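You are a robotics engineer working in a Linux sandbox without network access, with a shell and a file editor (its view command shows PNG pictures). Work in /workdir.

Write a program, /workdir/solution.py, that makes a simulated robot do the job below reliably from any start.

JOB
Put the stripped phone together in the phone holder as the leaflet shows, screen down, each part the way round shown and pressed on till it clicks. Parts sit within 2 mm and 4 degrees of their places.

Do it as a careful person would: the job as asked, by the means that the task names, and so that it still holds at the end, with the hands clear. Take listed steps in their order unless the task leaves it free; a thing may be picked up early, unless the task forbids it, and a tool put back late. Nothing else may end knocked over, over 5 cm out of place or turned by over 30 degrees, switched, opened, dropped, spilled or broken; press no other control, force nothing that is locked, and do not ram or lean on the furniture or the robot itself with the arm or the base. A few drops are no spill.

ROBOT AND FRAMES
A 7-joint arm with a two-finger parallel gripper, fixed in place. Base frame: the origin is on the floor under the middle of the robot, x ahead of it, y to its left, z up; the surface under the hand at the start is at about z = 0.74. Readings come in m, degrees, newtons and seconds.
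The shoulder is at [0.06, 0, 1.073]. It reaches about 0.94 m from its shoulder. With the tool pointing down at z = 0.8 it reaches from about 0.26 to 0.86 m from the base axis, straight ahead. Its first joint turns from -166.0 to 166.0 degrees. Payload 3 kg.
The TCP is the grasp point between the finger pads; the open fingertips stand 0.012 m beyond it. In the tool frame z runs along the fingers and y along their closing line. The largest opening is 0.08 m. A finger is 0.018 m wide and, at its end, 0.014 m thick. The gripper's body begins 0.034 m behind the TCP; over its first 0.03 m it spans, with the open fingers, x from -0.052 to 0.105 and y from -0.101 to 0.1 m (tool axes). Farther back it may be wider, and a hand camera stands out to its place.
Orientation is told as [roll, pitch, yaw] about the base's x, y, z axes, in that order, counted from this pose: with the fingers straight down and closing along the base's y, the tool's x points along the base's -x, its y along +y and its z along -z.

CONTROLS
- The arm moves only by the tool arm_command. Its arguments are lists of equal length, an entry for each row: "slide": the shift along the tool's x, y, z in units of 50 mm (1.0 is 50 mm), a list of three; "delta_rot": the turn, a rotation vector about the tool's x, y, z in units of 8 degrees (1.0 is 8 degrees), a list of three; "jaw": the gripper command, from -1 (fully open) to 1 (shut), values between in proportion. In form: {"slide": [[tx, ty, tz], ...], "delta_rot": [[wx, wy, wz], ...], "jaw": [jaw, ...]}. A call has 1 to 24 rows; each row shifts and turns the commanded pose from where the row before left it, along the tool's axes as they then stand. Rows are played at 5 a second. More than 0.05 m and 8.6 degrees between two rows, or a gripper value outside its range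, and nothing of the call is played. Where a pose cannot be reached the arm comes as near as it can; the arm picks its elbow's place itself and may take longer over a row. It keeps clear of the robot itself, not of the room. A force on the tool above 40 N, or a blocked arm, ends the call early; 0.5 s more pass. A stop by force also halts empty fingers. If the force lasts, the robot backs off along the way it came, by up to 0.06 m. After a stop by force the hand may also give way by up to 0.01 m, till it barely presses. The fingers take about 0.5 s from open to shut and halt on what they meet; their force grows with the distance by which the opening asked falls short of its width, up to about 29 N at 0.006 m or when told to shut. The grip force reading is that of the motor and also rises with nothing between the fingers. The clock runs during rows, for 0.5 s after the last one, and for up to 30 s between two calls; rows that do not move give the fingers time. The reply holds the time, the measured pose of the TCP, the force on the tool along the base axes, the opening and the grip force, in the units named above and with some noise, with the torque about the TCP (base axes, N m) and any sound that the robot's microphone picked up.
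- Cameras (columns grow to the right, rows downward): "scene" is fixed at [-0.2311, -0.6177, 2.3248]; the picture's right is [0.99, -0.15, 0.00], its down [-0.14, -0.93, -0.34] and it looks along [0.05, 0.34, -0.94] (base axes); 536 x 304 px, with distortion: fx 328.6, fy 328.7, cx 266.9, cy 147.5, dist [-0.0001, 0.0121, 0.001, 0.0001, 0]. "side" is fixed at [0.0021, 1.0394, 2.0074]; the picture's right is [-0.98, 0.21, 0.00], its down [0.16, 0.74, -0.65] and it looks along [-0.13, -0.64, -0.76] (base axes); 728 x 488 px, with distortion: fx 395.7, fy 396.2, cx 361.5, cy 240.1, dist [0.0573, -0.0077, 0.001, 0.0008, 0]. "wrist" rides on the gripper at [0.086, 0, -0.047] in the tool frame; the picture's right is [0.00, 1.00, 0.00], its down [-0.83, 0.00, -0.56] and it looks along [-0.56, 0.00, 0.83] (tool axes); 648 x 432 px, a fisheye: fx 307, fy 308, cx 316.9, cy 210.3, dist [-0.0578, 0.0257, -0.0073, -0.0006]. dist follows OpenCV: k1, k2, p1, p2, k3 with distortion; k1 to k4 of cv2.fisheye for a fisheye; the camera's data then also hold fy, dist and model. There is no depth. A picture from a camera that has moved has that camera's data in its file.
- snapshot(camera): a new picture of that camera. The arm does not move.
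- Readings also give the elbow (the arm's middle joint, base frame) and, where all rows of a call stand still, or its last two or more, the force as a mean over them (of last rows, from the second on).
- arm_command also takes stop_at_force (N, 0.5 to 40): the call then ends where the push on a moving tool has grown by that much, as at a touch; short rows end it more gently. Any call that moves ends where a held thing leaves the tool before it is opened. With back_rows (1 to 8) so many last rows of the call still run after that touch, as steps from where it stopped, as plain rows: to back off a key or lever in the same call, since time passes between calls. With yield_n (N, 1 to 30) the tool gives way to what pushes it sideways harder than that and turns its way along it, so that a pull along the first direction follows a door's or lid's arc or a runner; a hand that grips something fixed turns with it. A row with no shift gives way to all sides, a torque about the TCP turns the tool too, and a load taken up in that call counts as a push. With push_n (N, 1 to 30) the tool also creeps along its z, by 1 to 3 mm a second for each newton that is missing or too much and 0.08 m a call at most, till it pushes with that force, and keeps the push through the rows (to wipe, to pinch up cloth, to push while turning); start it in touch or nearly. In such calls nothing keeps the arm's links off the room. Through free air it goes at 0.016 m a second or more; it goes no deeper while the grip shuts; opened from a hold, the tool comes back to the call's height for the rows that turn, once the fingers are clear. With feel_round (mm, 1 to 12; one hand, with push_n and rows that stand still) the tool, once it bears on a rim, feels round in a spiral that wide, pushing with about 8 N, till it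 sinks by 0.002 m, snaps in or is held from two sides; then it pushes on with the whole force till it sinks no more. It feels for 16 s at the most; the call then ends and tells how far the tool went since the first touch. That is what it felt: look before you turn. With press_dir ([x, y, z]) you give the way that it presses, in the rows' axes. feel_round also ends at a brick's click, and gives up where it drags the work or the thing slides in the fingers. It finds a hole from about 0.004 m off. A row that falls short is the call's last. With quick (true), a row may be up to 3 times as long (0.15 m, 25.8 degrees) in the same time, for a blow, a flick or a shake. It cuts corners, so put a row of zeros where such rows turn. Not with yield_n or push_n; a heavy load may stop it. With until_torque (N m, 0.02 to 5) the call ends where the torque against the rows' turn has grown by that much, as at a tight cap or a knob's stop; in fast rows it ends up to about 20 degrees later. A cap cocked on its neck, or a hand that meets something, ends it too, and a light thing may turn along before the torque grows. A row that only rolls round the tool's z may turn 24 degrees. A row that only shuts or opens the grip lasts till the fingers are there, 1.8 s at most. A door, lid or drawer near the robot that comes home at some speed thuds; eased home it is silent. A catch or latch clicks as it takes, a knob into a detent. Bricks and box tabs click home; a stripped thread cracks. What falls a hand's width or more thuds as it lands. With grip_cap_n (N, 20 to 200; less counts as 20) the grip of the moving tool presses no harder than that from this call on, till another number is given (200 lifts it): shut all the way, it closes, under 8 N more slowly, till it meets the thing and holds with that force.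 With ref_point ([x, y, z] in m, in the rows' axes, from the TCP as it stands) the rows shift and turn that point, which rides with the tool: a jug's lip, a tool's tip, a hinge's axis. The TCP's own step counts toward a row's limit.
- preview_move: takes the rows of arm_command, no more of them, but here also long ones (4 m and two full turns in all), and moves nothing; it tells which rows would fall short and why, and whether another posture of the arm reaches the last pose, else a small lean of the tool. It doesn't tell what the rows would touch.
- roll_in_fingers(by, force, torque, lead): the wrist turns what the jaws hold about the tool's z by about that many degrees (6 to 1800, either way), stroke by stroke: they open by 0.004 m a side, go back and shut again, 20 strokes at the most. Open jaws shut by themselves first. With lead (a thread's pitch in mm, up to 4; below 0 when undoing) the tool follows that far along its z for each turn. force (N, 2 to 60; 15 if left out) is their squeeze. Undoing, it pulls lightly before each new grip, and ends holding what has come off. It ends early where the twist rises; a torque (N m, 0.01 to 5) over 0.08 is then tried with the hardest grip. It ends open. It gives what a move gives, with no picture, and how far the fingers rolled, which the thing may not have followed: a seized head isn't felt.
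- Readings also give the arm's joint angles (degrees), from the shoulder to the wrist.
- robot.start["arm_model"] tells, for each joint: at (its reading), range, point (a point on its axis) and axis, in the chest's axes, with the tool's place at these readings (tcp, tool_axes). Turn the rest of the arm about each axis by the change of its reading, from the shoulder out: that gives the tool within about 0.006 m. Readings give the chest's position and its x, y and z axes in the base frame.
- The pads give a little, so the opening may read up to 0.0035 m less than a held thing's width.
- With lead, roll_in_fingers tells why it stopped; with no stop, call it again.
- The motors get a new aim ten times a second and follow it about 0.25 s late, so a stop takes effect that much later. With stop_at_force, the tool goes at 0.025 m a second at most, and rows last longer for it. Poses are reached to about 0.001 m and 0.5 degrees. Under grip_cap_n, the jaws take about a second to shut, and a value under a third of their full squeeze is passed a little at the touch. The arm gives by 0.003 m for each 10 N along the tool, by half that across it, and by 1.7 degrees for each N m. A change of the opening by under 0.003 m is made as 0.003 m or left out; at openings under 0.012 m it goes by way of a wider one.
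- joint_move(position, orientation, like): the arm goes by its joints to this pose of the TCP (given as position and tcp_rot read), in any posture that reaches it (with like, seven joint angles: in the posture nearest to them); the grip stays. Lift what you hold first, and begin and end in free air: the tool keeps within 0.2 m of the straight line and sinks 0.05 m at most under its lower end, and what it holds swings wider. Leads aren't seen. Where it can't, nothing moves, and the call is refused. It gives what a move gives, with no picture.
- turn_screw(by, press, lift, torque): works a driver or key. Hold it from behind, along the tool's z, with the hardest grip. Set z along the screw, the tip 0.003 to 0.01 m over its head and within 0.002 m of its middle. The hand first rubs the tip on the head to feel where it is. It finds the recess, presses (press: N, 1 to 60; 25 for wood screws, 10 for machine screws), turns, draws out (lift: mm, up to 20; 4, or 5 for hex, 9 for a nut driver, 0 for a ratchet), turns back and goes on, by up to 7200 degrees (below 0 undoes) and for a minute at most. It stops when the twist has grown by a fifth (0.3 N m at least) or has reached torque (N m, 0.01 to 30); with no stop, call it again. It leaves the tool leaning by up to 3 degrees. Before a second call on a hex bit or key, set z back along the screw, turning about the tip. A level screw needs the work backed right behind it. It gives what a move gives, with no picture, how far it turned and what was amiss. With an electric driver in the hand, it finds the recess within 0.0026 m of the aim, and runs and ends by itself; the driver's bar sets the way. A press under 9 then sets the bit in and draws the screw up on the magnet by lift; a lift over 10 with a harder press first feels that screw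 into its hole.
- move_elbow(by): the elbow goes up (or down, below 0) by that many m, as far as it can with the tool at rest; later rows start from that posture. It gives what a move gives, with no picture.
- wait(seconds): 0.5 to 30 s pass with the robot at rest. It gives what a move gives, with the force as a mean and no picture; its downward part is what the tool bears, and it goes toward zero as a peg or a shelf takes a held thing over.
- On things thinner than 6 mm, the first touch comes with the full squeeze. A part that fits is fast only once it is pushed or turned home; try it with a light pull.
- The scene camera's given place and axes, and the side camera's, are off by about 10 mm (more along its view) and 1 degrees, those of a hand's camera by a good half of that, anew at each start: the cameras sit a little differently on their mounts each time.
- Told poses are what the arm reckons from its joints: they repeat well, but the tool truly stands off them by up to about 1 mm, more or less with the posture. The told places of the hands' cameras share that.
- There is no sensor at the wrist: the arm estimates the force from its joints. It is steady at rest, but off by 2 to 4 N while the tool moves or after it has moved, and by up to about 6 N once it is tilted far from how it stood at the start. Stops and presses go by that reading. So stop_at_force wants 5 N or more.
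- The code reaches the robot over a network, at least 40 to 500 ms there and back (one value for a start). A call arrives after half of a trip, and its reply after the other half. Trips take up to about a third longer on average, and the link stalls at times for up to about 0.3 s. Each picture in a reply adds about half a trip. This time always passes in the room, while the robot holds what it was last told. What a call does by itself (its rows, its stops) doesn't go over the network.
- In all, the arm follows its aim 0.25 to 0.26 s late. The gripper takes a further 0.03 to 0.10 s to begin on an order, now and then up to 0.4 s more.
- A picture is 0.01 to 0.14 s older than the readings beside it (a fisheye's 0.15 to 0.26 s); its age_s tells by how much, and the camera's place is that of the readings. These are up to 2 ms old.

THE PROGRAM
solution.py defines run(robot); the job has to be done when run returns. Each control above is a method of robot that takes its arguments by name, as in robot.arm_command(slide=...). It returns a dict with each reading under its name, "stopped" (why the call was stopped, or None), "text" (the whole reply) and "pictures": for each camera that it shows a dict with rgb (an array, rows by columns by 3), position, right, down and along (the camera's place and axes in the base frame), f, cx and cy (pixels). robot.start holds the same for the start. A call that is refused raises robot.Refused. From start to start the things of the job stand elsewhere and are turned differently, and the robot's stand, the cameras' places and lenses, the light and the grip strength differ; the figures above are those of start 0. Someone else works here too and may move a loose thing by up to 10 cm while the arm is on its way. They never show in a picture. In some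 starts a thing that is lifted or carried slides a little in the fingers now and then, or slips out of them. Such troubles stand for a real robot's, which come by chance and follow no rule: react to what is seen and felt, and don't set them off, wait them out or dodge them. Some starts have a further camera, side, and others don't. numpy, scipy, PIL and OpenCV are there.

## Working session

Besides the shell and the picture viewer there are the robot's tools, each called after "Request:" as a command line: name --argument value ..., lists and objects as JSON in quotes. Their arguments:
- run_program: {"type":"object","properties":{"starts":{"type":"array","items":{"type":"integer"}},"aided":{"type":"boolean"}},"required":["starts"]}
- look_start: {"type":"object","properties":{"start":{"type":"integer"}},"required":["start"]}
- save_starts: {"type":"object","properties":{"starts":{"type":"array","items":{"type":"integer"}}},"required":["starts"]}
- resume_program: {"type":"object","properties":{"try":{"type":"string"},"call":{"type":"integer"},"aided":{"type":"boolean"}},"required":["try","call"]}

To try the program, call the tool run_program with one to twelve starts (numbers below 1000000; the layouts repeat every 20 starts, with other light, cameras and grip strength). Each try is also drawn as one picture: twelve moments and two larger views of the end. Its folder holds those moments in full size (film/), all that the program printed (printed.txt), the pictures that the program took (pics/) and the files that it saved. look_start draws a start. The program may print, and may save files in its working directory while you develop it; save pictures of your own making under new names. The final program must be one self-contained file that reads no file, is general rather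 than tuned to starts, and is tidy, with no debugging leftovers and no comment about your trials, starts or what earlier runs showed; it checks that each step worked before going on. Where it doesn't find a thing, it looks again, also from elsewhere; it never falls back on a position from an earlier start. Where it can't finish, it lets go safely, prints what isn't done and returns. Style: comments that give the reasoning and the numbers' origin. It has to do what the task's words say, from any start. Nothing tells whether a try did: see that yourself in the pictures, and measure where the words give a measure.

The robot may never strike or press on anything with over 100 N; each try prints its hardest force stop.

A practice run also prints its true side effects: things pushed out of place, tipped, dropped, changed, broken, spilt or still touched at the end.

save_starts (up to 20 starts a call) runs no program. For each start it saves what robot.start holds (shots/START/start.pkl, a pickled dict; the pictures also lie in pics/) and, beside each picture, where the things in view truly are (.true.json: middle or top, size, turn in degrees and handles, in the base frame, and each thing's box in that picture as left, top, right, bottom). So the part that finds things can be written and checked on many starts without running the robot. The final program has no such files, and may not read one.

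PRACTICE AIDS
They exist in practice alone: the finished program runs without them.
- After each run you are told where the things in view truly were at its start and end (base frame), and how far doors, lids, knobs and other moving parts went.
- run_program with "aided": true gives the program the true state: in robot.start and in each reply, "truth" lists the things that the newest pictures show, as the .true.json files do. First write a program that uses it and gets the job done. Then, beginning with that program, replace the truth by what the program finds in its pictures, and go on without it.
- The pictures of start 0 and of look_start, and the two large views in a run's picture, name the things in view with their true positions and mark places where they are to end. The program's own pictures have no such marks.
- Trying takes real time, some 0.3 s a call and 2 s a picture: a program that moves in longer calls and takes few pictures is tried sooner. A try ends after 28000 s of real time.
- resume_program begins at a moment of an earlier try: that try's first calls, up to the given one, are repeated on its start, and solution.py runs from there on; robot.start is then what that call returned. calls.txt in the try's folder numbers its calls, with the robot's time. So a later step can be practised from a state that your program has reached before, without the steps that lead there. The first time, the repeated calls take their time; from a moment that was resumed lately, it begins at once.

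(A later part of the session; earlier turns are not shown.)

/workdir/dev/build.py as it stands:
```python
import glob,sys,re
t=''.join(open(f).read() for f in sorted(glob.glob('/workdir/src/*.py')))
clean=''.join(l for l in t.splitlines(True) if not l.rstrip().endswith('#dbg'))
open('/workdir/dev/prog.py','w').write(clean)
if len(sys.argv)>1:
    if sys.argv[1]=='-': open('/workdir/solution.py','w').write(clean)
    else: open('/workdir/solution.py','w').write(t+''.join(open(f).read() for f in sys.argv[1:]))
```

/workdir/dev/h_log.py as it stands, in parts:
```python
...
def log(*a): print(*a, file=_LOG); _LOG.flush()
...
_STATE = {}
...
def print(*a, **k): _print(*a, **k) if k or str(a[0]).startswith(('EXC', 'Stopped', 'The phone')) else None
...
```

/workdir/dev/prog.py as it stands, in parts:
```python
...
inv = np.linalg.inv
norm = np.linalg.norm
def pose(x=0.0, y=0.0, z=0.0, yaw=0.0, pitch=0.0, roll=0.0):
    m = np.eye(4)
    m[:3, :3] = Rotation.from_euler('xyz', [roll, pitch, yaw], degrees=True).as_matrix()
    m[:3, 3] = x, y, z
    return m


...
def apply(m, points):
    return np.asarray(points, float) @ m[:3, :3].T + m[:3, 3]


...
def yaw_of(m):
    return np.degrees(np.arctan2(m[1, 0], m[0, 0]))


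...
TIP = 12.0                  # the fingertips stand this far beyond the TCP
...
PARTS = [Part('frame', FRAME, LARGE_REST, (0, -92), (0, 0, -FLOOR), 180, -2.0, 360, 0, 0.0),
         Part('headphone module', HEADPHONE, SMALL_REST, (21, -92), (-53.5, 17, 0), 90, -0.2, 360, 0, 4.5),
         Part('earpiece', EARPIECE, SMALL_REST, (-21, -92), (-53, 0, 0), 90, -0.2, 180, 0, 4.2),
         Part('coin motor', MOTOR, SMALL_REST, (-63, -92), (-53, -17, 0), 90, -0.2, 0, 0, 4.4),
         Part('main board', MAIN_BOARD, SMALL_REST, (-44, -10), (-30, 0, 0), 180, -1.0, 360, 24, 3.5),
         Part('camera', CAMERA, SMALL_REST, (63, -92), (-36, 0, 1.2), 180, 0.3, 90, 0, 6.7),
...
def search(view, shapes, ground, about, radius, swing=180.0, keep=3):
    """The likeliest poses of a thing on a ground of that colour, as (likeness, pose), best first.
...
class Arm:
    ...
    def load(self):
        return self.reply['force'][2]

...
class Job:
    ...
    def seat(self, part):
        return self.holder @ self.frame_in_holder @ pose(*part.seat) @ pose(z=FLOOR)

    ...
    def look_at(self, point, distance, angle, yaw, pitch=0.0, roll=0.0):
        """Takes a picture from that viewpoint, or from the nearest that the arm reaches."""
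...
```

View /tmp/m.png

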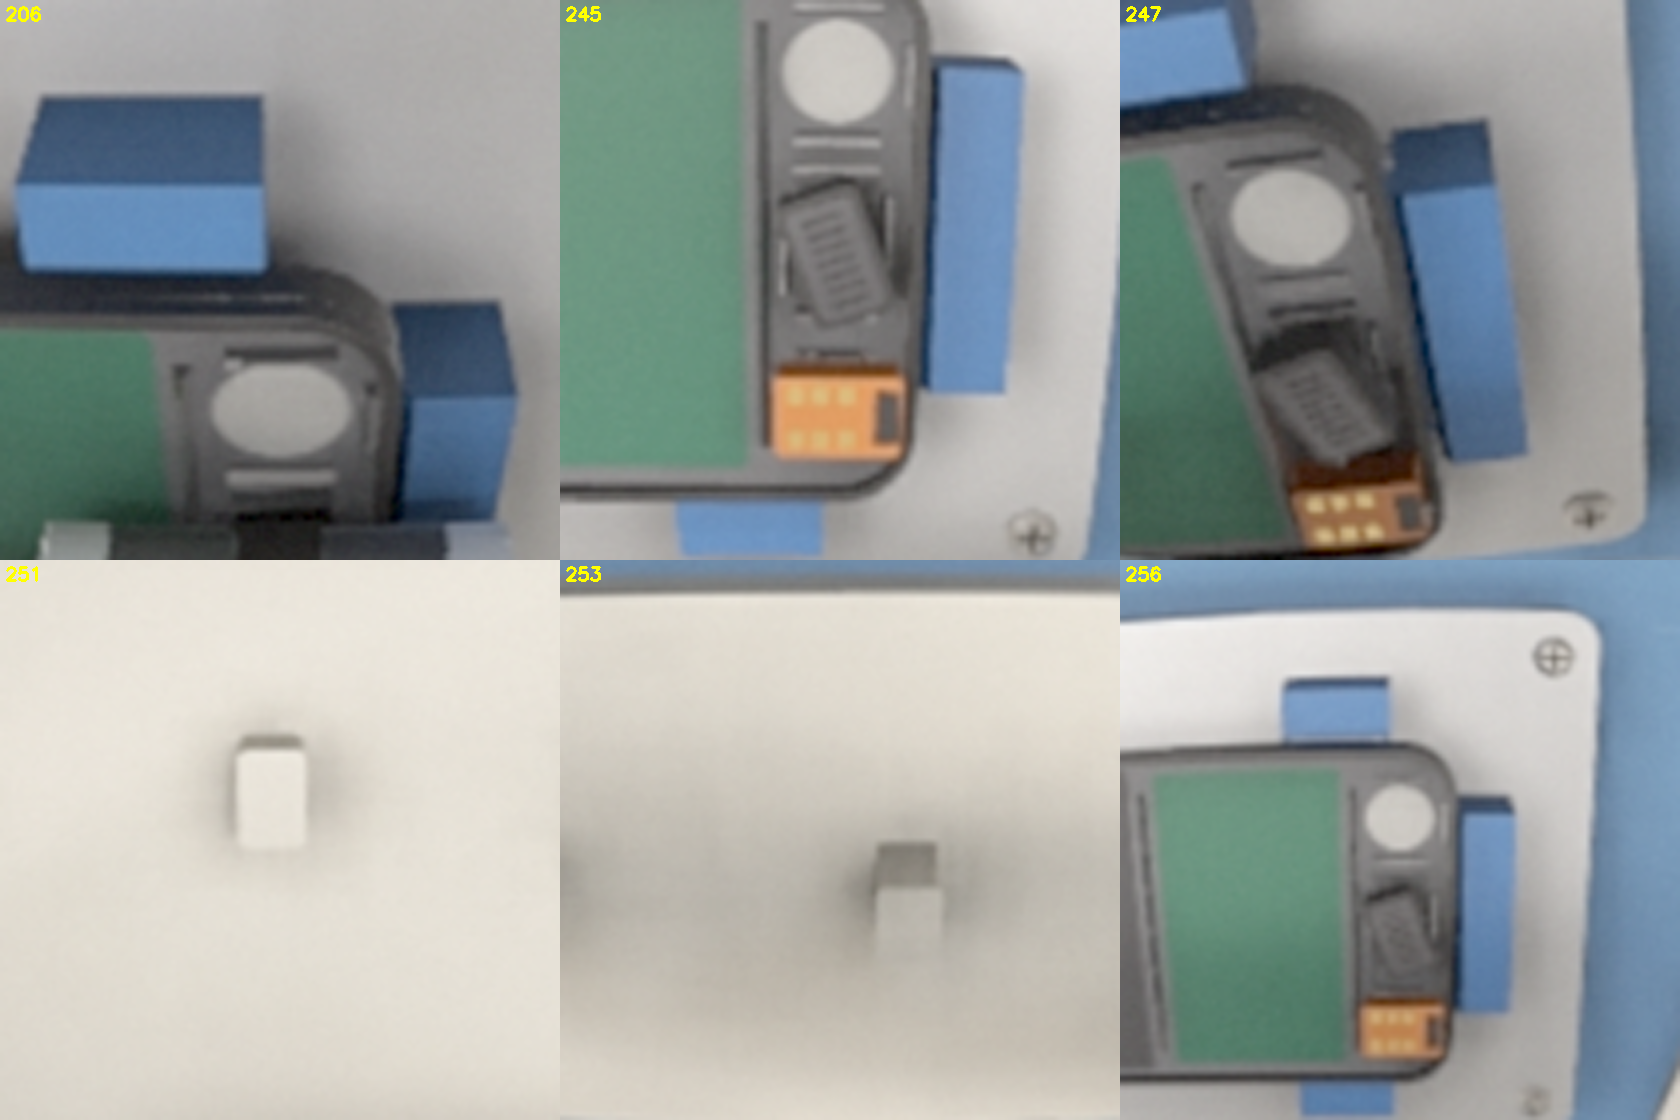

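```bash
cd /workdir && cat > dev/h_stop.py <<'EOF'

# stop early
_put = Job.put_in
_cnt = {}
def _put2(s, part):
    _cnt[part.name] = _cnt.get(part.name, 0) + 1
    if part.name == 'main board' or _cnt[part.name] > 1:
        s.look_at(s.seat(PARTS[2])[:3, 3], 130, 18, yaw_of(s.holder) + 90)
        raise RuntimeError('enough')
    return _put(s, part)
Job.put_in = _put2
_play = Arm.play
def _play2(s, poses, **o):
    _play(s, poses, **o)
    if _STATE.get('part') in ('earpiece', 'headphone module') and 'job' in _STATE:
        j = _STATE['job']; seat = j.seat(_STATE['P'])
        h, a = apply(inv(seat), (s.here @ pose(z=TIP))[:3, 3]), apply(inv(seat), (s.aim @ pose(z=TIP))[:3, 3])
        if norm(h) < 15: log('        %d %s here' % (s.robot.n, _sys._getframe(1).f_code.co_name), h, 'aim', a, 'F', np.array(s.reply['force']), 'open %.1f' % s.opening, s.reply['grip_force'])
Arm.play = _play2
EOF
python dev/build.py dev/h_log.py dev/h_stop.py
```

```text
(no output)
```

Request:
run_program --starts '[209,229,249]' --aided true

```text
start 209: the program ran to its end; ended at 382 s after 220 calls; force stops 0; side effects: none; picture: runs/037_start209/film.png
truly, at the start (base frame, m): phone frame middle [0.624, 0.264, 0.754], turned -53.0 degrees; coin motor middle [0.281, 0.588, 0.753], turned -61.0 degrees; grilled earpiece middle [0.301, 0.551, 0.753], turned -61.0 degrees; headphone module middle [0.321, 0.515, 0.753], turned -61.0 degrees; phone main board middle [0.361, 0.612, 0.753], turned -61.0 degrees; square camera middle [0.342, 0.478, 0.754], turned -61.0 degrees; narrow charging board middle [0.402, 0.538, 0.753], turned -61.0 degrees; inner cover middle [0.444, 0.652, 0.753], turned -61.0 degrees; long loudspeaker middle [0.483,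 0.582, 0.754], turned -61.0 degrees; flat battery middle [0.698, 0.319, 0.754], turned -53.0 degrees; phone back shell middle [0.772, 0.374, 0.755], turned -53.0 degrees; large parts rest middle [0.698, 0.319, 0.749], turned -53.0 degrees; small parts rest middle [0.392, 0.577, 0.748], turned -61.0 degrees
truly, at the end (base frame, m): phone frame middle [0.575, 0.455, 0.76], turned -45.0 degrees; coin motor middle [0.525, 0.481, 0.763], turned -45.0 degrees; grilled earpiece middle [0.537, 0.493, 0.763], turned -45.0 degrees; headphone module middle [0.549, 0.505, 0.763], turned -46.0 degrees; phone main board middle [0.361, 0.612, 0.753], turned -61.0 degrees; narrow charging board middle [0.402, 0.538, 0.753], turned -61.0 degrees; inner cover middle [0.444, 0.652, 0.753], turned -61.0 degrees; long loudspeaker middle [0.483, 0.582, 0.754], turned -61.0 degrees; flat battery middle [0.698, 0.319, 0.754], turned -53.0 degrees; phone back shell middle [0.772, 0.374, 0.755], turned -53.0 degrees; small parts rest middle [0.392, 0.577, 0.748], turned -61.0 degrees; phone leaflet middle [0.756, 0.714, 0.873], turned -36.0 degrees; large parts rest middle [0.698, 0.319, 0.749], turned -53.0 degrees; blue phone middle [0.365, 0.832, 0.769], turned -45.0 degrees; charging lead middle [0.19, 0.664, 0.742]; large plug middle [0.226, 0.77, 0.744], turned -45.0 degrees
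EXC RuntimeError: enough

start 229: the program ran to its end; ended at 299 s after 151 calls; force stops 1, the hardest at 40 N; side effects: none; picture: runs/037_start229/film.png
truly, at the start (base frame, m): phone frame middle [0.624, 0.264, 0.754], turned -53.0 degrees; coin motor middle [0.281, 0.588, 0.753], turned -61.0 degrees; grilled earpiece middle [0.301, 0.551, 0.753], turned -61.0 degrees; headphone module middle [0.321, 0.515, 0.753], turned -61.0 degrees; phone main board middle [0.361, 0.612, 0.753], turned -61.0 degrees; square camera middle [0.342, 0.478, 0.754], turned -61.0 degrees; narrow charging board middle [0.402, 0.538, 0.753], turned -61.0 degrees; inner cover middle [0.444, 0.652, 0.753], turned -61.0 degrees; long loudspeaker middle [0.483, 0.582, 0.754], turned -61.0 degrees; flat battery middle [0.698, 0.319, 0.754], turned -53.0 degrees; phone back shell middle [0.772, 0.374, 0.755], turned -53.0 degrees
truly, at the end (base frame, m): phone frame middle [0.575, 0.455, 0.76], turned -45.0 degrees; headphone module middle [0.55, 0.504, 0.763], turned -44.0 degrees; phone main board middle [0.361, 0.613, 0.753], turned -62.0 degrees; narrow charging board middle [0.402, 0.538, 0.753], turned -62.0 degrees; inner cover middle [0.444, 0.653, 0.753], turned -61.0 degrees; long loudspeaker middle [0.483, 0.582, 0.754], turned -61.0 degrees; flat battery middle [0.698, 0.319, 0.754], turned -53.0 degrees; phone back shell middle [0.772, 0.374, 0.755], turned -53.0 degrees; small parts rest middle [0.392, 0.577, 0.748], turned -61.0 degrees; large parts rest middle [0.698, 0.319, 0.749], turned -53.0 degrees; phone leaflet middle [0.756, 0.714, 0.873], turned -36.0 degrees; small plug middle [0.295, 0.698, 0.744], turned -45.0 degrees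; blue phone middle [0.365, 0.832, 0.769], turned -45.0 degrees; charging lead middle [0.19, 0.664, 0.742]; large plug middle [0.226, 0.77, 0.744], turned -45.0 degrees
EXC RuntimeError: enough

start 249: the program ran to its end; ended at 345 s after 216 calls; force stops 0; side effects: none; picture: runs/037_start249/film.png
truly, at the start (base frame, m): phone frame middle [0.624, 0.264, 0.754], turned -53.0 degrees; phone main board middle [0.361, 0.612, 0.753], turned -61.0 degrees; narrow charging board middle [0.402, 0.538, 0.753], turned -61.0 degrees; inner cover middle [0.444, 0.652, 0.753], turned -61.0 degrees; long loudspeaker middle [0.483, 0.582, 0.754], turned -61.0 degrees; flat battery middle [0.698, 0.319, 0.754], turned -53.0 degrees; phone back shell middle [0.772, 0.374, 0.755], turned -53.0 degrees; charging lead middle [0.19, 0.664, 0.742]; charging lead middle [0.077, 0.777, 0.742]
truly, at the end (base frame, m): phone frame middle [0.575, 0.455, 0.76], turned -45.0 degrees; coin motor middle [0.501, 0.381, 0.742], turned -46.0 degrees; grilled earpiece middle [0.537, 0.493, 0.763], turned -45.0 degrees; headphone module middle [0.549, 0.505, 0.763], turned -44.0 degrees; phone main board middle [0.361, 0.612, 0.753], turned -61.0 degrees; narrow charging board middle [0.402, 0.538, 0.753], turned -61.0 degrees; inner cover middle [0.444, 0.652, 0.753], turned -61.0 degrees; long loudspeaker middle [0.483, 0.582, 0.754], turned -61.0 degrees; flat battery middle [0.698, 0.319, 0.754], turned -53.0 degrees; phone back shell middle [0.772, 0.374, 0.755], turned -53.0 degrees; small parts rest middle [0.392, 0.577, 0.748], turned -61.0 degrees; phone leaflet middle [0.756, 0.714, 0.873], turned -36.0 degrees; large parts rest middle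 [0.698, 0.319, 0.749], turned -53.0 degrees; small plug middle [0.295, 0.698, 0.744], turned -45.0 degrees; blue phone middle [0.365, 0.832, 0.769], turned -45.0 degrees; charging lead middle [0.19, 0.664, 0.742]
EXC RuntimeError: enough
```

```bash
cd /workdir && sed -n '/==== headphone/,$p' runs/037_start209/log.txt | grep -v '^  File\|^    [a-z_]' | cut -c1-190 | head -120
```

```text
==== headphone module 88
  overview -235 -15 0.71(-223 -134) 0.70(-261 -123) 0.68(-222 -133) 0.64(-294 -110) 0.46(-221 -135) 0.44(-222 -137) 0.38(-221 -134) 0.38(-250 32)
  inspect [-223.1 -134.0 10.8 | -106.4 0.0 0.0] [-222.2 -136.5 10.0 | -16.5 -0.0 0.0] 0.96
  inspect [-222.0 -136.6 10.8 | -16.5 0.0 0.0] [-221.8 -136.2 9.3 | -15.9 -0.0 0.0] 0.94
  recognised ('[-222.0 -136.7 10.9 | -16.0 0.0 -0.0]', '0.94') 1.81
  grip 90 [-0.0 -0.0 -0.2 | 90.0 0.0 0.0] opening 20.5 True spare 219
  descent 4.3:0 1.2:2 -0.4:1  [-0.04  0.26  0.43]
  gripped 11.5 of 12.5, 20 N, load 2
      truth headphone module [321, 515, 755] (-62.0, 4)
  in hand [ 0.15 -0.   -1.  ] [ 4.31 -2.8  -0.13] 0.86
      truth headphone module [548, 505, 784] (-46.0, 4)
  watch [-0.26 -0.02 -0.17] [-3.29  0.48 -0.01] 0.89 opening 11.5
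  holder at hover [0.16 0.02 0.03 0.   0.   0.  ] 0.82
        108 go here [0.55 0.11 5.71] aim [-0.    0.08  5.37] F [-1.2 -0.9  1.3] open 11.5 19.7
        109 settle here [-0.51  0.04  5.61] aim [-0.    0.08  5.37] F [0.5 0.3 1.5] open 11.5 19.7
        110 settle here [0.62 0.18 4.51] aim [-0.    0.08  5.37] F [0.1 1.  1.2] open 11.5 19.8
        111 settle here [-0.12 -0.1   5.21] aim [-0.    0.08  5.37] F [ 0.2  2.1 -0.1] open 11.5 20.0
        112 descend here [-0.05 -0.31  4.11] aim [-0.05  0.01  4.11] F [ 0.6  2.5 -0.6] open 11.5 19.6
        113 descend here [ 0.09 -0.31  3.11] aim [-0.05  0.01  2.91] F [ 1.   2.2 -0.1] open 11.5 19.9
        114 descend here [-0.2  -0.17  2.21] aim [-0.05  0.01  1.71] F [1.5 1.9 0.3] open 11.5 20.0
        115 descend here [-0.12 -0.24  1.51] aim [-0.05  0.01  0.51] F [1.4 1.7 3. ] open 11.5 19.8
        116 descend here [-0.2  -0.17  1.31] aim [-0.05  0.01 -0.69] F [0.8 1.  5.1] open 11.5 19.7
  down [ 0.25  0.28 -1.93  0.4  -0.   -0.16] 10.7:-0 9.7:0 8.8:0 8.1:3 7.9:5 
      truth phone frame [575, 455, 761] (-45.0, 1)
      truth headphone module [549, 505, 766] (-45.0, 4)
  watch [ 0.02 -0.19 -0.07] [ 0.37 -2.59 -0.08] 0.81 opening 11.5
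        118 set_jaws here [-0.2  -0.31  1.51] aim [-0.05  0.01 -0.69] F [1.5 0.9 0.7] open 16.5 0.0
        119 go here [-0.2  -0.45  3.11] aim [-0.    0.    3.11] F [0.9 0.3 0.1] open 16.5 0.1
        120 settle here [-0.37 -0.26  3.31] aim [-0.    0.    3.11] F [-0.8 -0.4  1.2] open 16.5 0.1
        121 settle here [ 0.48 -0.12  2.91] aim [-0.    0.    3.11] F [-1.3 -0.5  1. ] open 16.5 0.1
        122 settle here [-0.02 -0.05  2.51] aim [-0.    0.    3.11] F [1.1 0.2 1.4] open 16.5 0.1
        123 set_jaws here [-0.02 -0.05  2.51] aim [-0.01 -0.02  2.87] F [1.1 0.2 1.4] open 11.4 19.4
        124 descend here [ 0.05 -0.1   2.61] aim [-0.01 -0.02  1.87] F [0.5 0.9 2.8] open 11.4 19.0
      #125 arm_command: heard: snap
        125 descend here [ 0.12 -0.19  1.61] aim [-0.01 -0.02  0.87] F [0.4 0.1 2.1] open 11.4 19.3
  square 11.4 [ 0.17 -0.15  1.5 ] 4.5:1 3.5:1* 
        126 set_jaws here [ 0.12 -0.19  1.61] aim [-0.01 -0.02  0.87] F [0.4 0.7 1. ] open 16.3 0.2
        127 go here [-0.02 -0.19 11.91] aim [ 0.12 -0.19 11.21] F [ 1.   0.5 -1.1] open 16.3 0.2
        128 set_jaws here [-0.09 -0.26 11.71] aim [ 0.12 -0.19 11.21] F [ 1.   0.6 -1.1] open 0.0 14.7
        129 go here [-0.09 -0.12  8.21] aim [-0.    0.    7.71] F [-1.5  0.6  0.2] open 0.0 14.9
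        130 descend here [-0.16 -0.05  6.21] aim [-0.06 -0.08  6.76] F [-0.7  0.6 -0.4] open 0.0 14.4
        131 descend here [-0.09 -0.12  5.31] aim [-0.06 -0.08  5.46] F [ 0.2 -0.1  0.2] open 0.0 14.7
        132 descend here [-0.37 -0.12  4.31] aim [-0.06 -0.08  4.16] F [0.2 0.2 0.5] open 0.0 15.3
        133 descend here [-0.44 -0.05  4.31] aim [-0.06 -0.08  2.86] F [0.2 0.2 2.8] open 0.0 14.6
        134 descend here [-0.44  0.09  4.21] aim [-0.06 -0.08  1.56] F [-0.4 -0.4  4.6] open 0.0 14.6
        135 descend here [-0.37  0.33  4.11] aim [-0.06 -0.08  0.26] F [-0.8 -1.   6.4] open 0.0 14.7
        136 descend here [-0.44  0.38  4.01] aim [-0.06 -0.08 -1.04] F [-2.  -2.1  8.5] open 0.0 14.9
  press 2.0:-1 1.1:0 0.1:0 0.1:3 0.0:4 -0.1:6 -0.2:8
  RESULT headphone module proud -0.2 True
==== earpiece 137
      truth phone frame [575, 455, 760] (-45.0, 0)
      truth headphone module [549, 505, 763] (-45.0, 0)
  inspect [-262.6 -125.0 10.8 | -16.0 0.0 0.0] [-262.4 -124.7 9.3 | -16.1 0.0 -0.0] 0.89
  recognised ('[-262.6 -125.3 11.3 | -15.9 0.1 0.0]', '0.88') 1.82
  grip 90 [-0.0 -0.0 -0.2 | 90.0 0.0 0.0] opening 16.1 True spare 196
  descent 4.7:0 1.5:1 0.5:1  [ 0.46  0.25 -0.52]
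  gripped 6.7 of 8.1, 27 N, load 0
      truth grilled earpiece [301, 552, 753] (-61.0, 0)
  in hand [ 0.04 -0.    0.03] [-3.59  0.19 -0.  ] 0.94
      truth grilled earpiece [538, 493, 784] (-45.0, 0)
  watch [0.02 0.   0.01] [-0.41  0.25 -0.01] 1.00 opening 6.7
  holder at hover [-0.22 -0.33 -0.15  0.    0.   -0.06] 0.70
        153 go here [ 0.03 -0.2   5.46] aim [-0.   -0.33  5.46] F [0.2 0.3 0.9] open 6.7 28.0
        154 descend here [-0.04 -0.27  4.46] aim [ 0.02 -0.24  4.26] F [0.5 0.3 1.7] open 6.7 27.2
        155 descend here [ 0.03 -0.2   3.86] aim [ 0.02 -0.24  3.06] F [-0.4  0.1  2. ] open 6.7 27.1
        156 descend here [-0.04 -0.13  2.06] aim [ 0.02 -0.24  1.86] F [-0.2 -0.1  2.9] open 6.7 27.2
        157 descend here [-0.04 -0.13  1.96] aim [ 0.02 -0.24  0.66] F [-0.3 -0.2  5.1] open 6.7 27.4
  down [-0.19  0.07 -2.5   0.1  -0.1  -0.31] 11.0:1 10.4:1 8.6:2 8.5:4 
      truth grilled earpiece [537, 493, 765] (-44.0, 0)
      truth headphone module [549, 505, 763] (-46.0, 0)
  watch [-0.03 -0.   -0.36] [ 0.24 -0.69  0.02] 0.67 opening 6.7
        159 set_jaws here [-0.07 -0.13  1.86] aim [ 0.02 -0.24  0.66] F [-0.3 -0.2  5.2] open 11.8 0.1
        160 go here [-0.21  0.16  3.16] aim [-0.    0.    3.26] F [-1.6 -0.2  2. ] open 11.8 0.1
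        161 set_jaws here [-0.21  0.16  3.26] aim [-0.14  0.11  3.19] F [-1.6 -0.3  2.1] open 6.7 27.3
        162 descend here [-0.21  0.3   2.96] aim [-0.14  0.11  2.19] F [-1.6  0.3  3.2] open 6.7 27.3
      #163 arm_command: heard: snap
        163 descend here [-0.04  0.44  2.06] aim [-0.14  0.11  1.19] F [-2.1 -0.7  2.7] open 6.7 27.1
  square 6.7 [-0.42  0.06  1.2 ] 4.7:1 3.8:1* 
        164 set_jaws here [-0.13  0.37  1.76] aim [-0.14  0.11  1.19] F [-2.3  0.2  2.9] open 11.8 0.2
        165 go here [-0.4   0.79 11.46] aim [-0.13  0.37 11.06] F [0.  1.7 0.6] open 11.8 0.0
        166 set_jaws here [-0.4   0.79 11.36] aim [-0.13  0.37 11.06] F [0.  1.7 0.6] open 0.0 8.6
        167 go here [-0.11  0.79  8.36] aim [-0.    0.    7.56] F [-0.2  1.   1.6] open 0.0 8.6
        168 settle here [-0.12 -0.34  7.46] aim [-0.    0.    7.56] F [-0.5  0.6  1.3] open 0.0 8.9
        169 descend here [-0.19 -0.55  6.36] aim [-0.05 -0.14  6.22] F [0.5 0.5 0.5] open 0.0 9.2
        170 descend here [-0.26 -0.34  5.36] aim [-0.05 -0.14  4.92] F [-0.3  0.9  0.9] open 0.0 9.2
        171 descend here [-0.26 -0.2   4.06] aim [-0.05 -0.14  3.62] F [-0.9  0.6  2.8] open 0.0 9.3
        172 descend here [-0.33 -0.13  3.96] aim [-0.05 -0.14  2.32] F [-1.6 -0.1  5.4] open 0.0 8.3
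        173 descend here [-0.33  0.02  3.96] aim [-0.05 -0.14  1.02] F [-2.2 -0.8  7.3] open 0.0 8.6
        174 descend here [-0.33  0.02  3.86] aim [-0.05 -0.14 -0.28] F [-3.2 -1.7  9.3] open 0.0 8.7
  press 2.3:-1 1.3:-0 0.0:1 -0.1:4 -0.1:6 -0.2:8
  RESULT earpiece proud -0.2 True
==== coin motor 175
      truth grilled earpiece [537, 493, 763] (-44.0, 0)
  inspect [-302.7 -113.4 10.9 | -16.0 0.0 0.0] [-302.7 -114.0 13.2 | -16.0 0.0 -0.0] 0.87
  recognised ('[-302.6 -113.4 11.0 | -16.0 0.1 -0.1]', '0.82') 1.64
  grip 90 [0.0 -0.0 -0.2 | 90.0 0.0 0.0] opening 19.0 True spare 169
  descent 4.3:-2 2.2:-3 0.1:-3  [-0.07  0.26 -0.11]
  gripped 9.7 of 11.0, 21 N, load 1
      truth coin motor [281, 588, 754] (-61.0, 2)
  in hand [-0.06 -0.   -1.29] [-0.65 -1.5  -0.  ] 0.97
      truth coin motor [525, 481, 784] (-46.0, 1)
  watch [ 0.05  0.06 -0.09] [ 1.85  0.8  -0.  ] 0.80 opening 9.7
  holder at hover [0.13 0.2  0.26 0.   0.   0.04] 0.80
  down [-0.12  0.12 -1.28 -0.   -0.2  -0.18] 11.3:0 9.2:0 8.1:0 7.7:1 7.5:3 7.3:6 
      truth phone frame [575, 455, 761] (-45.0, 1)
      truth coin motor [525, 480, 765] (-45.0, 1)
      truth grilled earpiece [537, 493, 763] (-44.0, 1)
      truth headphone module [549, 505, 763] (-46.0, 1)
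  watch [ 0.02 -0.03  0.05] [-0.42 -0.15 -0.  ] 0.93 opening 9.7
      #214 arm_command: heard: snap
  press 2.3:0 1.4:1 0.1:3* 0.0:6 0.0:8
  RESULT coin motor proud 0.0 True
==== main board 217
      truth phone frame [575, 455, 760] (-45.0, 0)
      truth coin motor [525, 481, 763] (-45.0, 0)
      truth grilled earpiece [537, 493, 763] (-45.0, 0)
      truth headphone module [549, 505, 763] (-46.0, 0)
Traceback (most recent call last):
```

```bash
cd /workdir && sed -n '/==== earpiece/,$p' runs/037_start229/log.txt | grep -v '^  File\|^    [a-z_]' | cut -c1-230 | head -40; echo; sed -n '/==== coin/,$p' runs/037_start249/log.txt | grep -v '^  File\|^    [a-z_]' | cut -c1-230 | head -40
```

```text
==== earpiece 135
      truth phone frame [575, 455, 760] (-45.0, 0)
      truth headphone module [550, 504, 763] (-44.0, 0)
  inspect [-262.2 -124.8 10.5 | -16.1 0.0 0.0] [-262.3 -124.8 10.0 | -16.4 0.1 -0.0] 0.89
  recognised ('[-262.2 -125.1 10.7 | -16.2 -0.0 0.0]', '0.89') 1.81
  grip 90 [-0.0 0.0 -0.2 | 90.0 0.0 0.0] opening 16.1 True spare 196
  descent 3.8:1 1.8:1 -0.5:1  [0.25 0.12 0.53]
      #146 arm_command: stopped in row 6: the force on the tool passed its limit at 40 N (the readings are from after the stop); the commanded pose is now the measured one
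  TROUBLE the arm stopped: stopped in row 6: the force on the tool passed its limit at 40 N (the readings are from after the stop); the commanded pose is now the measured one 146
      truth phone main board [361, 613, 753] (-62.0, 0)
      truth narrow charging board [402, 538, 753] (-62.0, 0)
      truth inner cover [444, 653, 753] (-61.0, 0)
Traceback (most recent call last):
RuntimeError: enough

calls 151 time 236

==== coin motor 177
      truth phone frame [575, 455, 760] (-45.0, 0)
      truth grilled earpiece [537, 493, 763] (-45.0, 0)
      truth headphone module [549, 505, 763] (-44.0, 0)
  inspect [-302.7 -113.5 10.8 | -15.9 0.0 0.0] [-302.9 -114.1 12.1 | -15.9 -0.0 -0.0] 0.80
  recognised ('[-302.9 -113.8 11.2 | -15.9 0.0 -0.1]', '0.78') 1.58
  grip 90 [-0.0 -0.0 -0.2 | 90.0 0.0 0.0] opening 19.0 True spare 170
  descent 4.6:-0 1.4:2 0.2:2  [ 0.54 -0.63 -0.19]
  gripped 9.7 of 11.0, 20 N, load 2
      truth coin motor [281, 588, 755] (-61.0, 0)
  in hand [ 0.03 -0.02 -1.73] [ 0.14  0.24 -0.  ] 0.98
  TROUBLE it has to be taken anew 189
  lay aside [0.0 -105.0 0.0 | 0.0 0.0 0.0]
  down [-0.07 -0.15  0.14  0.1   0.    0.07] 17.4:0 15.4:1 14.5:1 13.2:2 12.4:0 11.3:-0 9.1:-1 8.4:-1 7.3:-1 6.1:-1 5.9:1 5.9:3 5.9:6 
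      truth coin motor [501, 381, 742] (-46.0, 0)
Traceback (most recent call last):
RuntimeError: enough

calls 216 time 290
```

```bash
cd /workdir && ls runs/037_start229/pics | grep wrist.png | tail -5; ls runs/037_start229/film; python - <<'EOF'
import cv2,glob,numpy as np,os
fs=sorted(glob.glob('/workdir/runs/037_start229/pics/*_wrist.png'))[-2:]
cv2.imwrite('/tmp/m.png',np.hstack([cv2.resize(cv2.imread(f),None,fx=1.4,fy=1.4,interpolation=cv2.INTER_CUBIC) for f in fs]))
EOF
grep -h -A1 'descent' runs/03[04]_*/log.txt | grep -c gripped; for r in runs/0[23]*_*; do awk -v r=$r '/^====/{p=$2} /passed its limit/&&/TROUBLE/{print r, p, prev} /descent|down|press|square|gripped/{prev=$0}' $r/log.txt 2>/dev/null; done | cut -c1-170
```

```text
132_wrist.png
145_wrist.png
168_wrist.png
170_wrist.png
183_wrist.png
00_0s.png
01_20s.png
02_39s.png
03_57s.png
04_82s.png
05_108s.png
06_130s.png
07_157s.png
08_186s.png
09_225s.png
10_265s.png
11_299s.png
294
runs/029_start6 charging   down [-0.43 -0.56  0.34  0.    0.   -0.18] 14.3:0 13.3:1 12.2:-0 10.3:1 9.1:1 8.2:0 7.1:1 6.1:1 4.0:0 3.1:0 2.7:1 2.7:5 
runs/030_start102 frame   down [-0.33 -0.39 -2.87  0.2  -0.1  -0.23] 14.0:0 13.0:1 11.4:2 10.2:0 8.9:0 8.1:1 7.2:2 6.0:3 5.9:5 
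runs/031_start120 main   descent 17.1:0 15.2:1 12.9:1 9.8:0 7.7:0 5.5:1 2.8:1 0.8:3 0.8:4  [-0.23 -0.37 -0.78]
runs/031_start127 back   down [ 0.15 -0.28 -5.04  0.1  -0.4  -0.48] 9.2:2 8.8:2 8.0:4 
runs/032_start131 frame   down [-0.2  -0.18 -1.77  0.1  -0.   -0.14] 14.3:-1 13.0:0 12.0:1 10.9:0 9.5:-1 8.6:0 7.0:-1 5.9:-1 4.8:1 4.8:1 4.8:5 
runs/032_start131 charging   descent 17.9:0 14.7:-2 12.9:-0 9.7:-1 7.7:-2 4.4:-0 2.3:-1 0.2:-1  [-0.72  0.2  -0.22]
runs/032_start131 battery   down [-0.02  0.09 -0.14  0.1  -0.2   0.3 ] 14.0:0 12.9:1 11.6:2 10.6:3 9.5:2 7.7:0 6.6:2 5.6:1 4.6:1 3.2:1 3.1:4 
runs/032_start132 charging   descent 16.8:0 15.0:1 12.9:0 9.8:0 7.8:0 4.7:0 2.4:1 0.2:2 0.2:2  [-0.19 -0.2  -0.24]
runs/033_start143 charging   down [ 0.25  0.23  0.08  0.1  -0.   -0.1 ] 14.0:1 11.8:1 11.0:1 10.0:1 8.9:2 7.9:2 6.2:2 5.0:2 4.1:2 3.1:2 2.9:4 
runs/037_start229 earpiece   descent 3.8:1 1.8:1 -0.5:1  [0.25 0.12 0.53]
```

View /tmp/m.png

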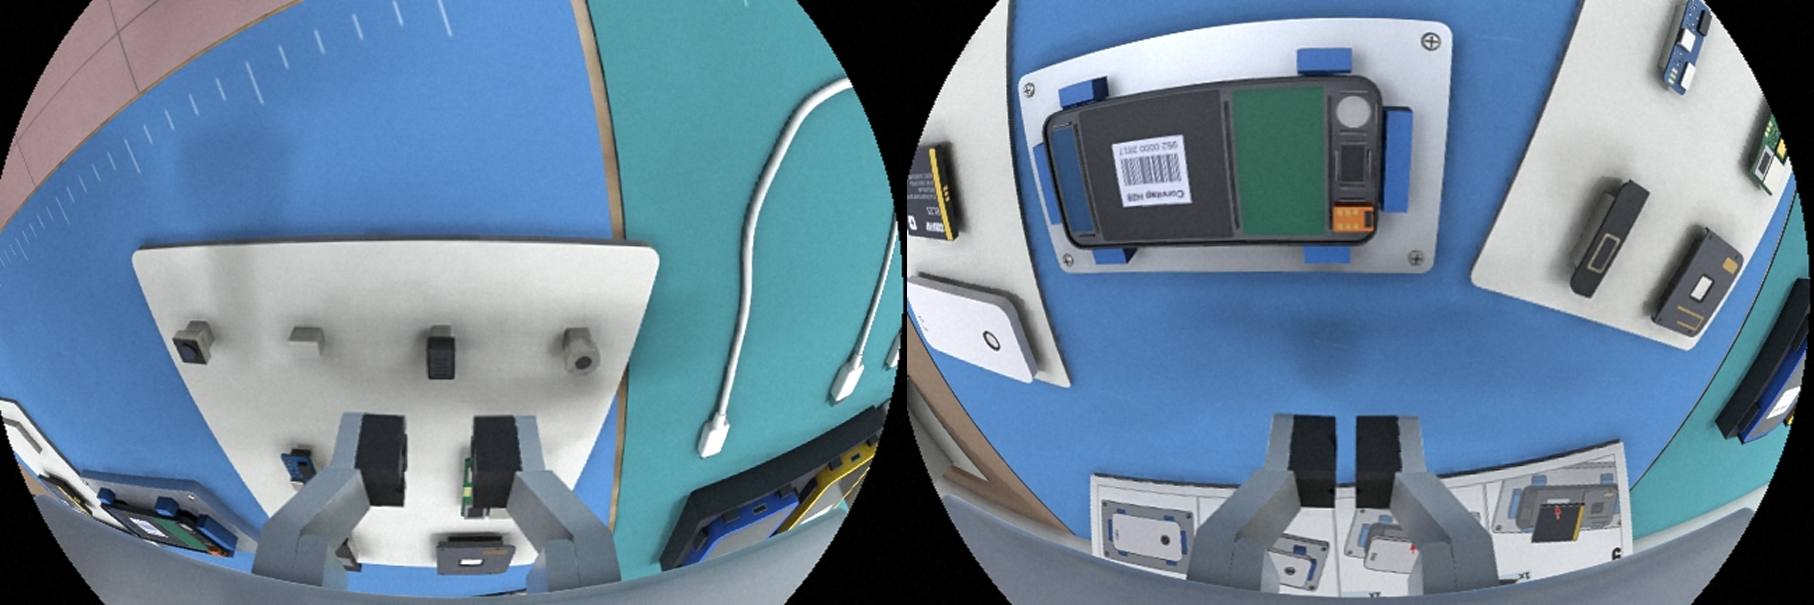

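```bash
cd /workdir && python - <<'EOF'
import glob,re,collections,numpy as np
for name in ('earpiece','headphone','coin','camera'):
    rows=[]
    for f in sorted(glob.glob('runs/0[23]*_*/log.txt')):
        t=open(f).read()
        m=re.search(r'==== %s.*?(?=\n====|\Z)'%name,t,re.S)
        if not m: continue
        s=m.group(0)
        if 'INJECT' in s: continue
        g=re.search(r'descent .*\[(.*)\]\n  gripped ([\d.]+) of ([\d.]+), (\d+) N, load (-?\d+)',s)
        h=re.search(r'in hand \[(.*?)\] \[(.*?)\] ([\d.]+)',s)
        q=re.search(r'square ([\d.]+) \[(.*?)\] (.*)',s)
        tr=re.findall(r'TROUBLE (.{0,40})',s)
        if g and h: rows.append((f.split('/')[1],float(g.group(1).split()[2]),float(g.group(2)),int(g.group(4)),int(g.group(5)),float(h.group(1).split()[2]),float(h.group(2).split()[0]),q and (q.group(1),q.group(3)),tr))
    print(name,len(rows),'opening',np.percentile([r[2] for r in rows],[0,10,50,90,100]),'force',np.percentile([r[3] for r in rows],[0,10,50,90,100]),'ride',np.percentile([r[5] for r in rows],[0,10,50,90,100]))
    if name=='earpiece':
        for r in rows[-62:]: print('  ',*r)
EOF
```

```text
earpiece 60 opening [6.6 6.7 6.8 7.  7. ] force [21. 24. 29. 34. 35.] ride [-1.92  -1.041 -0.35   0.13   0.53 ]
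   028_start12 -0.35 6.8 34 -1 0.11 -2.72 ('6.8', '4.8:2 4.0:2* ') []
   028_start18 0.09 6.8 28 1 -0.75 -2.5 ('6.8999999999999995', '5.4:2 4.2:3* ') []
   028_start8 -0.29 6.8 34 0 -0.36 -3.83 ('6.8', '4.7:1 3.8:1* ') []
   028_start9 0.16 7.0 27 0 -0.83 -1.98 ('7.0', '4.8:2 3.8:4 3.7:5 3.6:7 ') ['it has slid in the fingers 187']
   030_start100 0.72 6.9 30 1 -0.58 -2.62 ('6.8999999999999995', '4.0:0 3.5:2* ') []
   030_start101 -0.87 7.0 22 2 -0.26 -2.03 ('7.0', '3.7:0* ') []
   030_start102 -0.31 6.9 25 0 0.03 -3.58 ('6.8999999999999995', '3.9:-0* ') []
   030_start111 -0.11 6.8 31 1 -0.75 -2.98 ('6.8', '3.9:0* ') []
   030_start113 -0.24 6.9 24 3 -1.2 -4.02 ('6.8999999999999995', '4.7:2 3.6:3* ') []
   030_start114 0.23 6.8 28 2 -1.03 -0.36 ('6.8', '5.3:2 4.6:2* ') []
   030_start116 0.08 6.8 24 -1 -0.19 -3.01 ('6.8', '4.8:2 3.9:4* ') []
   030_start117 0.18 6.9 22 1 0.02 -2.77 ('6.8999999999999995', '4.6:2 3.9:1 3.7:4 3.7:4 3.6:6* ') []
   030_start12 -0.23 6.8 35 2 -0.05 -3.02 ('6.8', '3.8:0* ') []
   030_start18 0.5 6.8 30 1 -0.67 -2.88 ('6.8', '4.5:1 3.6:3* ') ['it has slid in the fingers 143']
   030_start8 0.08 6.8 34 1 -0.08 -3.69 ('6.8', '3.9:-0* ') []
   030_start9 -0.69 7.0 28 1 -0.56 -2.62 ('6.7', '4.7:2 3.7:2* ') []
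   031_start120 -0.65 6.8 24 0 -0.38 -2.75 ('6.8', '3.8:-0* ') []
   031_start121 -0.3 6.6 33 0 -1.06 -3.61 ('6.8', '4.6:2 3.8:1* ') []
   031_start122 0.13 6.8 31 1 -0.01 -2.61 ('6.8', '4.6:2 4.5:3 3.5:4* ') []
   031_start123 -0.57 6.7 34 0 -0.14 -2.28 ('6.7', '4.5:1 4.4:2 3.3:4* ') []
   031_start124 0.14 6.7 33 0 -0.12 -2.34 ('6.7', '4.5:2 3.6:3* ') []
   031_start125 -0.24 6.7 29 -1 -0.62 -2.58 ('7.0', '4.6:2 4.4:3 3.9:5* ') []
   031_start126 -0.37 6.7 31 1 -0.15 -1.05 None []
   031_start127 -0.1 6.8 27 1 -0.83 -3.09 ('6.8', '3.9:-0* ') []
   031_start128 0.38 6.9 21 0 -0.12 -4.15 ('6.8999999999999995', '3.9:2 3.8:3 3.5:6* ') []
   032_start129 0.18 6.9 27 2 -0.72 -2.69 ('6.8999999999999995', '4.5:2 4.3:2 3.7:4* ') []
   032_start130 0.0 6.9 28 2 0.37 -2.0 ('6.8999999999999995', '4.2:2 4.1:2 3.2:5 3.2:6 3.1:8 ') []
   032_start131 0.42 6.8 28 -1 0.31 -2.62 ('6.8', '4.0:0* ') []
   032_start132 -0.92 7.0 22 0 0.13 -2.38 None []
   032_start133 -0.27 7.0 24 1 -0.98 -3.24 ('7.0', '4.7:2 3.8:2* ') []
   032_start134 -0.15 6.8 29 0 0.02 -2.84 ('6.8', '4.7:1 3.6:0* ') []
   032_start135 -0.47 6.9 28 0 0.28 -1.78 ('6.8999999999999995', '4.1:2 3.9:3 3.6:5 3.5:8 ') ['the arm stopped: stopped in row 3: the h']
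   032_start136 -0.43 6.7 33 2 -0.84 -3.86 ('6.7', '4.0:0* ') []
   032_start137 -0.96 7.0 27 1 -0.18 -3.09 ('6.7', '4.8:2 3.7:1* ') []
   032_start138 -0.04 6.8 30 -1 -0.6 -2.51 ('6.8', '4.9:2 3.9:4* ') []
   033_start140 -0.55 6.9 29 -1 -0.42 -2.96 ('6.8', '4.3:2 3.6:2* ') []
   033_start141 0.78 6.6 32 0 -1.05 -3.22 ('6.6', '4.0:-1* ') []
   033_start142 -0.45 6.7 30 2 0.03 -2.56 ('6.7', '3.6:0* ') []
   033_start143 -0.04 6.7 29 -1 -0.25 -2.73 ('6.7', '4.4:1 4.1:2 3.6:3* ') []
   033_start144 -0.27 6.7 34 0 -0.01 -3.12 ('6.8', '4.8:3 3.7:4* ') []
   033_start145 0.32 6.7 28 -1 -0.55 -3.18 ('6.7', '5.0:3 4.1:3* ') []
   033_start146 0.47 6.9 25 1 0.37 -2.97 ('6.8999999999999995', '3.9:0* ') []
   033_start147 -0.09 6.8 30 0 -0.49 -3.05 ('7.0', '4.9:3 4.0:5* ') []
   033_start148 0.09 6.7 32 1 -0.03 -2.71 ('6.7', '3.7:2 3.2:2* ') []
   033_start149 0.11 7.0 24 0 -0.35 -2.53 ('7.0', '4.9:3 4.8:5 3.9:5* ') []
   034_start150 -0.3 6.9 26 0 -0.52 -2.66 ('6.7', '4.9:1 3.8:3* ') ['it has slid in the fingers 168']
   034_start151 0.61 6.7 32 -1 -1.04 -2.7 ('6.7', '3.7:-0* ') []
   034_start152 0.13 6.8 32 0 -0.35 -2.8 ('6.8', '4.1:0 3.8:2 3.6:2* ') []
   034_start153 0.29 6.6 34 0 -0.84 -2.37 ('6.8999999999999995', '4.2:2 4.0:2 3.5:4* ') []
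   034_start154 -0.53 6.7 34 1 -1.15 -3.37 ('6.8', '5.1:2 4.0:3* ') []
   034_start155 -0.32 6.8 30 3 -1.06 -4.16 ('6.8', '4.8:2 3.9:3* ') []
   034_start156 -0.06 6.8 30 -1 0.53 -2.13 ('6.8999999999999995', '4.3:1 4.0:3* ') []
   034_start157 -0.25 6.9 26 3 -0.46 -2.42 ('6.8', '4.7:0 4.4:2 3.6:3* ') []
   034_start158 -0.18 6.7 27 -2 -0.0 -3.32 ('6.7', '4.7:2 4.5:4 3.5:6* ') []
   034_start159 -0.2 6.8 27 0 -0.26 -2.92 ('6.8', '4.6:2 3.7:3* ') []
   034_start160 0.41 6.7 35 1 0.13 -2.77 ('6.7', '4.8:2 3.7:2* ') []
   034_start166 -0.12 6.8 30 -2 -0.53 -3.37 ('6.8', '4.6:2 4.4:3 3.8:4* ') []
   035_start167 -0.24 6.7 33 1 -1.92 -3.58 ('6.7', '4.7:3 4.0:3* ') ['it has to be taken anew 143']
   037_start209 -0.52 6.7 27 0 0.03 -3.59 ('6.7', '4.7:1 3.8:1* ') []
   037_start249 -0.46 6.7 27 1 -0.08 -2.51 ('6.7', '4.3:2 4.2:2 3.4:3* ') []
headphone 59 opening [11.2  11.28 11.4  11.52 11.8 ] force [16. 17. 18. 20. 22.] ride [-3.33  -1.742 -0.87  -0.068  0.42 ]
coin 63 opening [ 7.9  9.5  9.7  9.9 10.2] force [ 0. 18. 20. 23. 25.] ride [-2.36  -1.124 -0.4    0.07   2.81 ]
camera 57 opening [ 8.8  9.7  9.9  9.9 10.1] force [ 0. 18. 19. 21. 28.] ride [-2.83  -1.284 -0.57   0.158  0.53 ]
```

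```bash
cd /workdir && python - <<'EOF'
import cv2,glob,numpy as np,os,json
d='/workdir/runs/036_start209/pics/'
ks=sorted(int(os.path.basename(f).split('_')[0]) for f in glob.glob(d+'*_wrist.png'))
sel=[a for a,b in zip(ks,ks[1:]) if b-a>14 and a>246]
print(sel)
tiles=[]
for k in sel:
    im=cv2.imread(d+'%03d_wrist.png'%k)
    c=cv2.resize(im[150:350,217:417],None,fx=2,fy=2,interpolation=cv2.INTER_CUBIC)
    cv2.putText(c,'%d %s'%(k,json.load(open(d+'%03d_wrist.json'%k))['position']),(5,20),0,0.55,(0,255,255),2)
    tiles.append(c)
while len(tiles)%4: tiles.append(tiles[0]*0)
cv2.imwrite('/tmp/m.png',np.vstack([np.hstack(tiles[i:i+4]) for i in range(0,len(tiles),4)]))
EOF
```

```text
[357, 393, 551, 656, 704, 856, 936, 957, 986, 1139, 1161]
```

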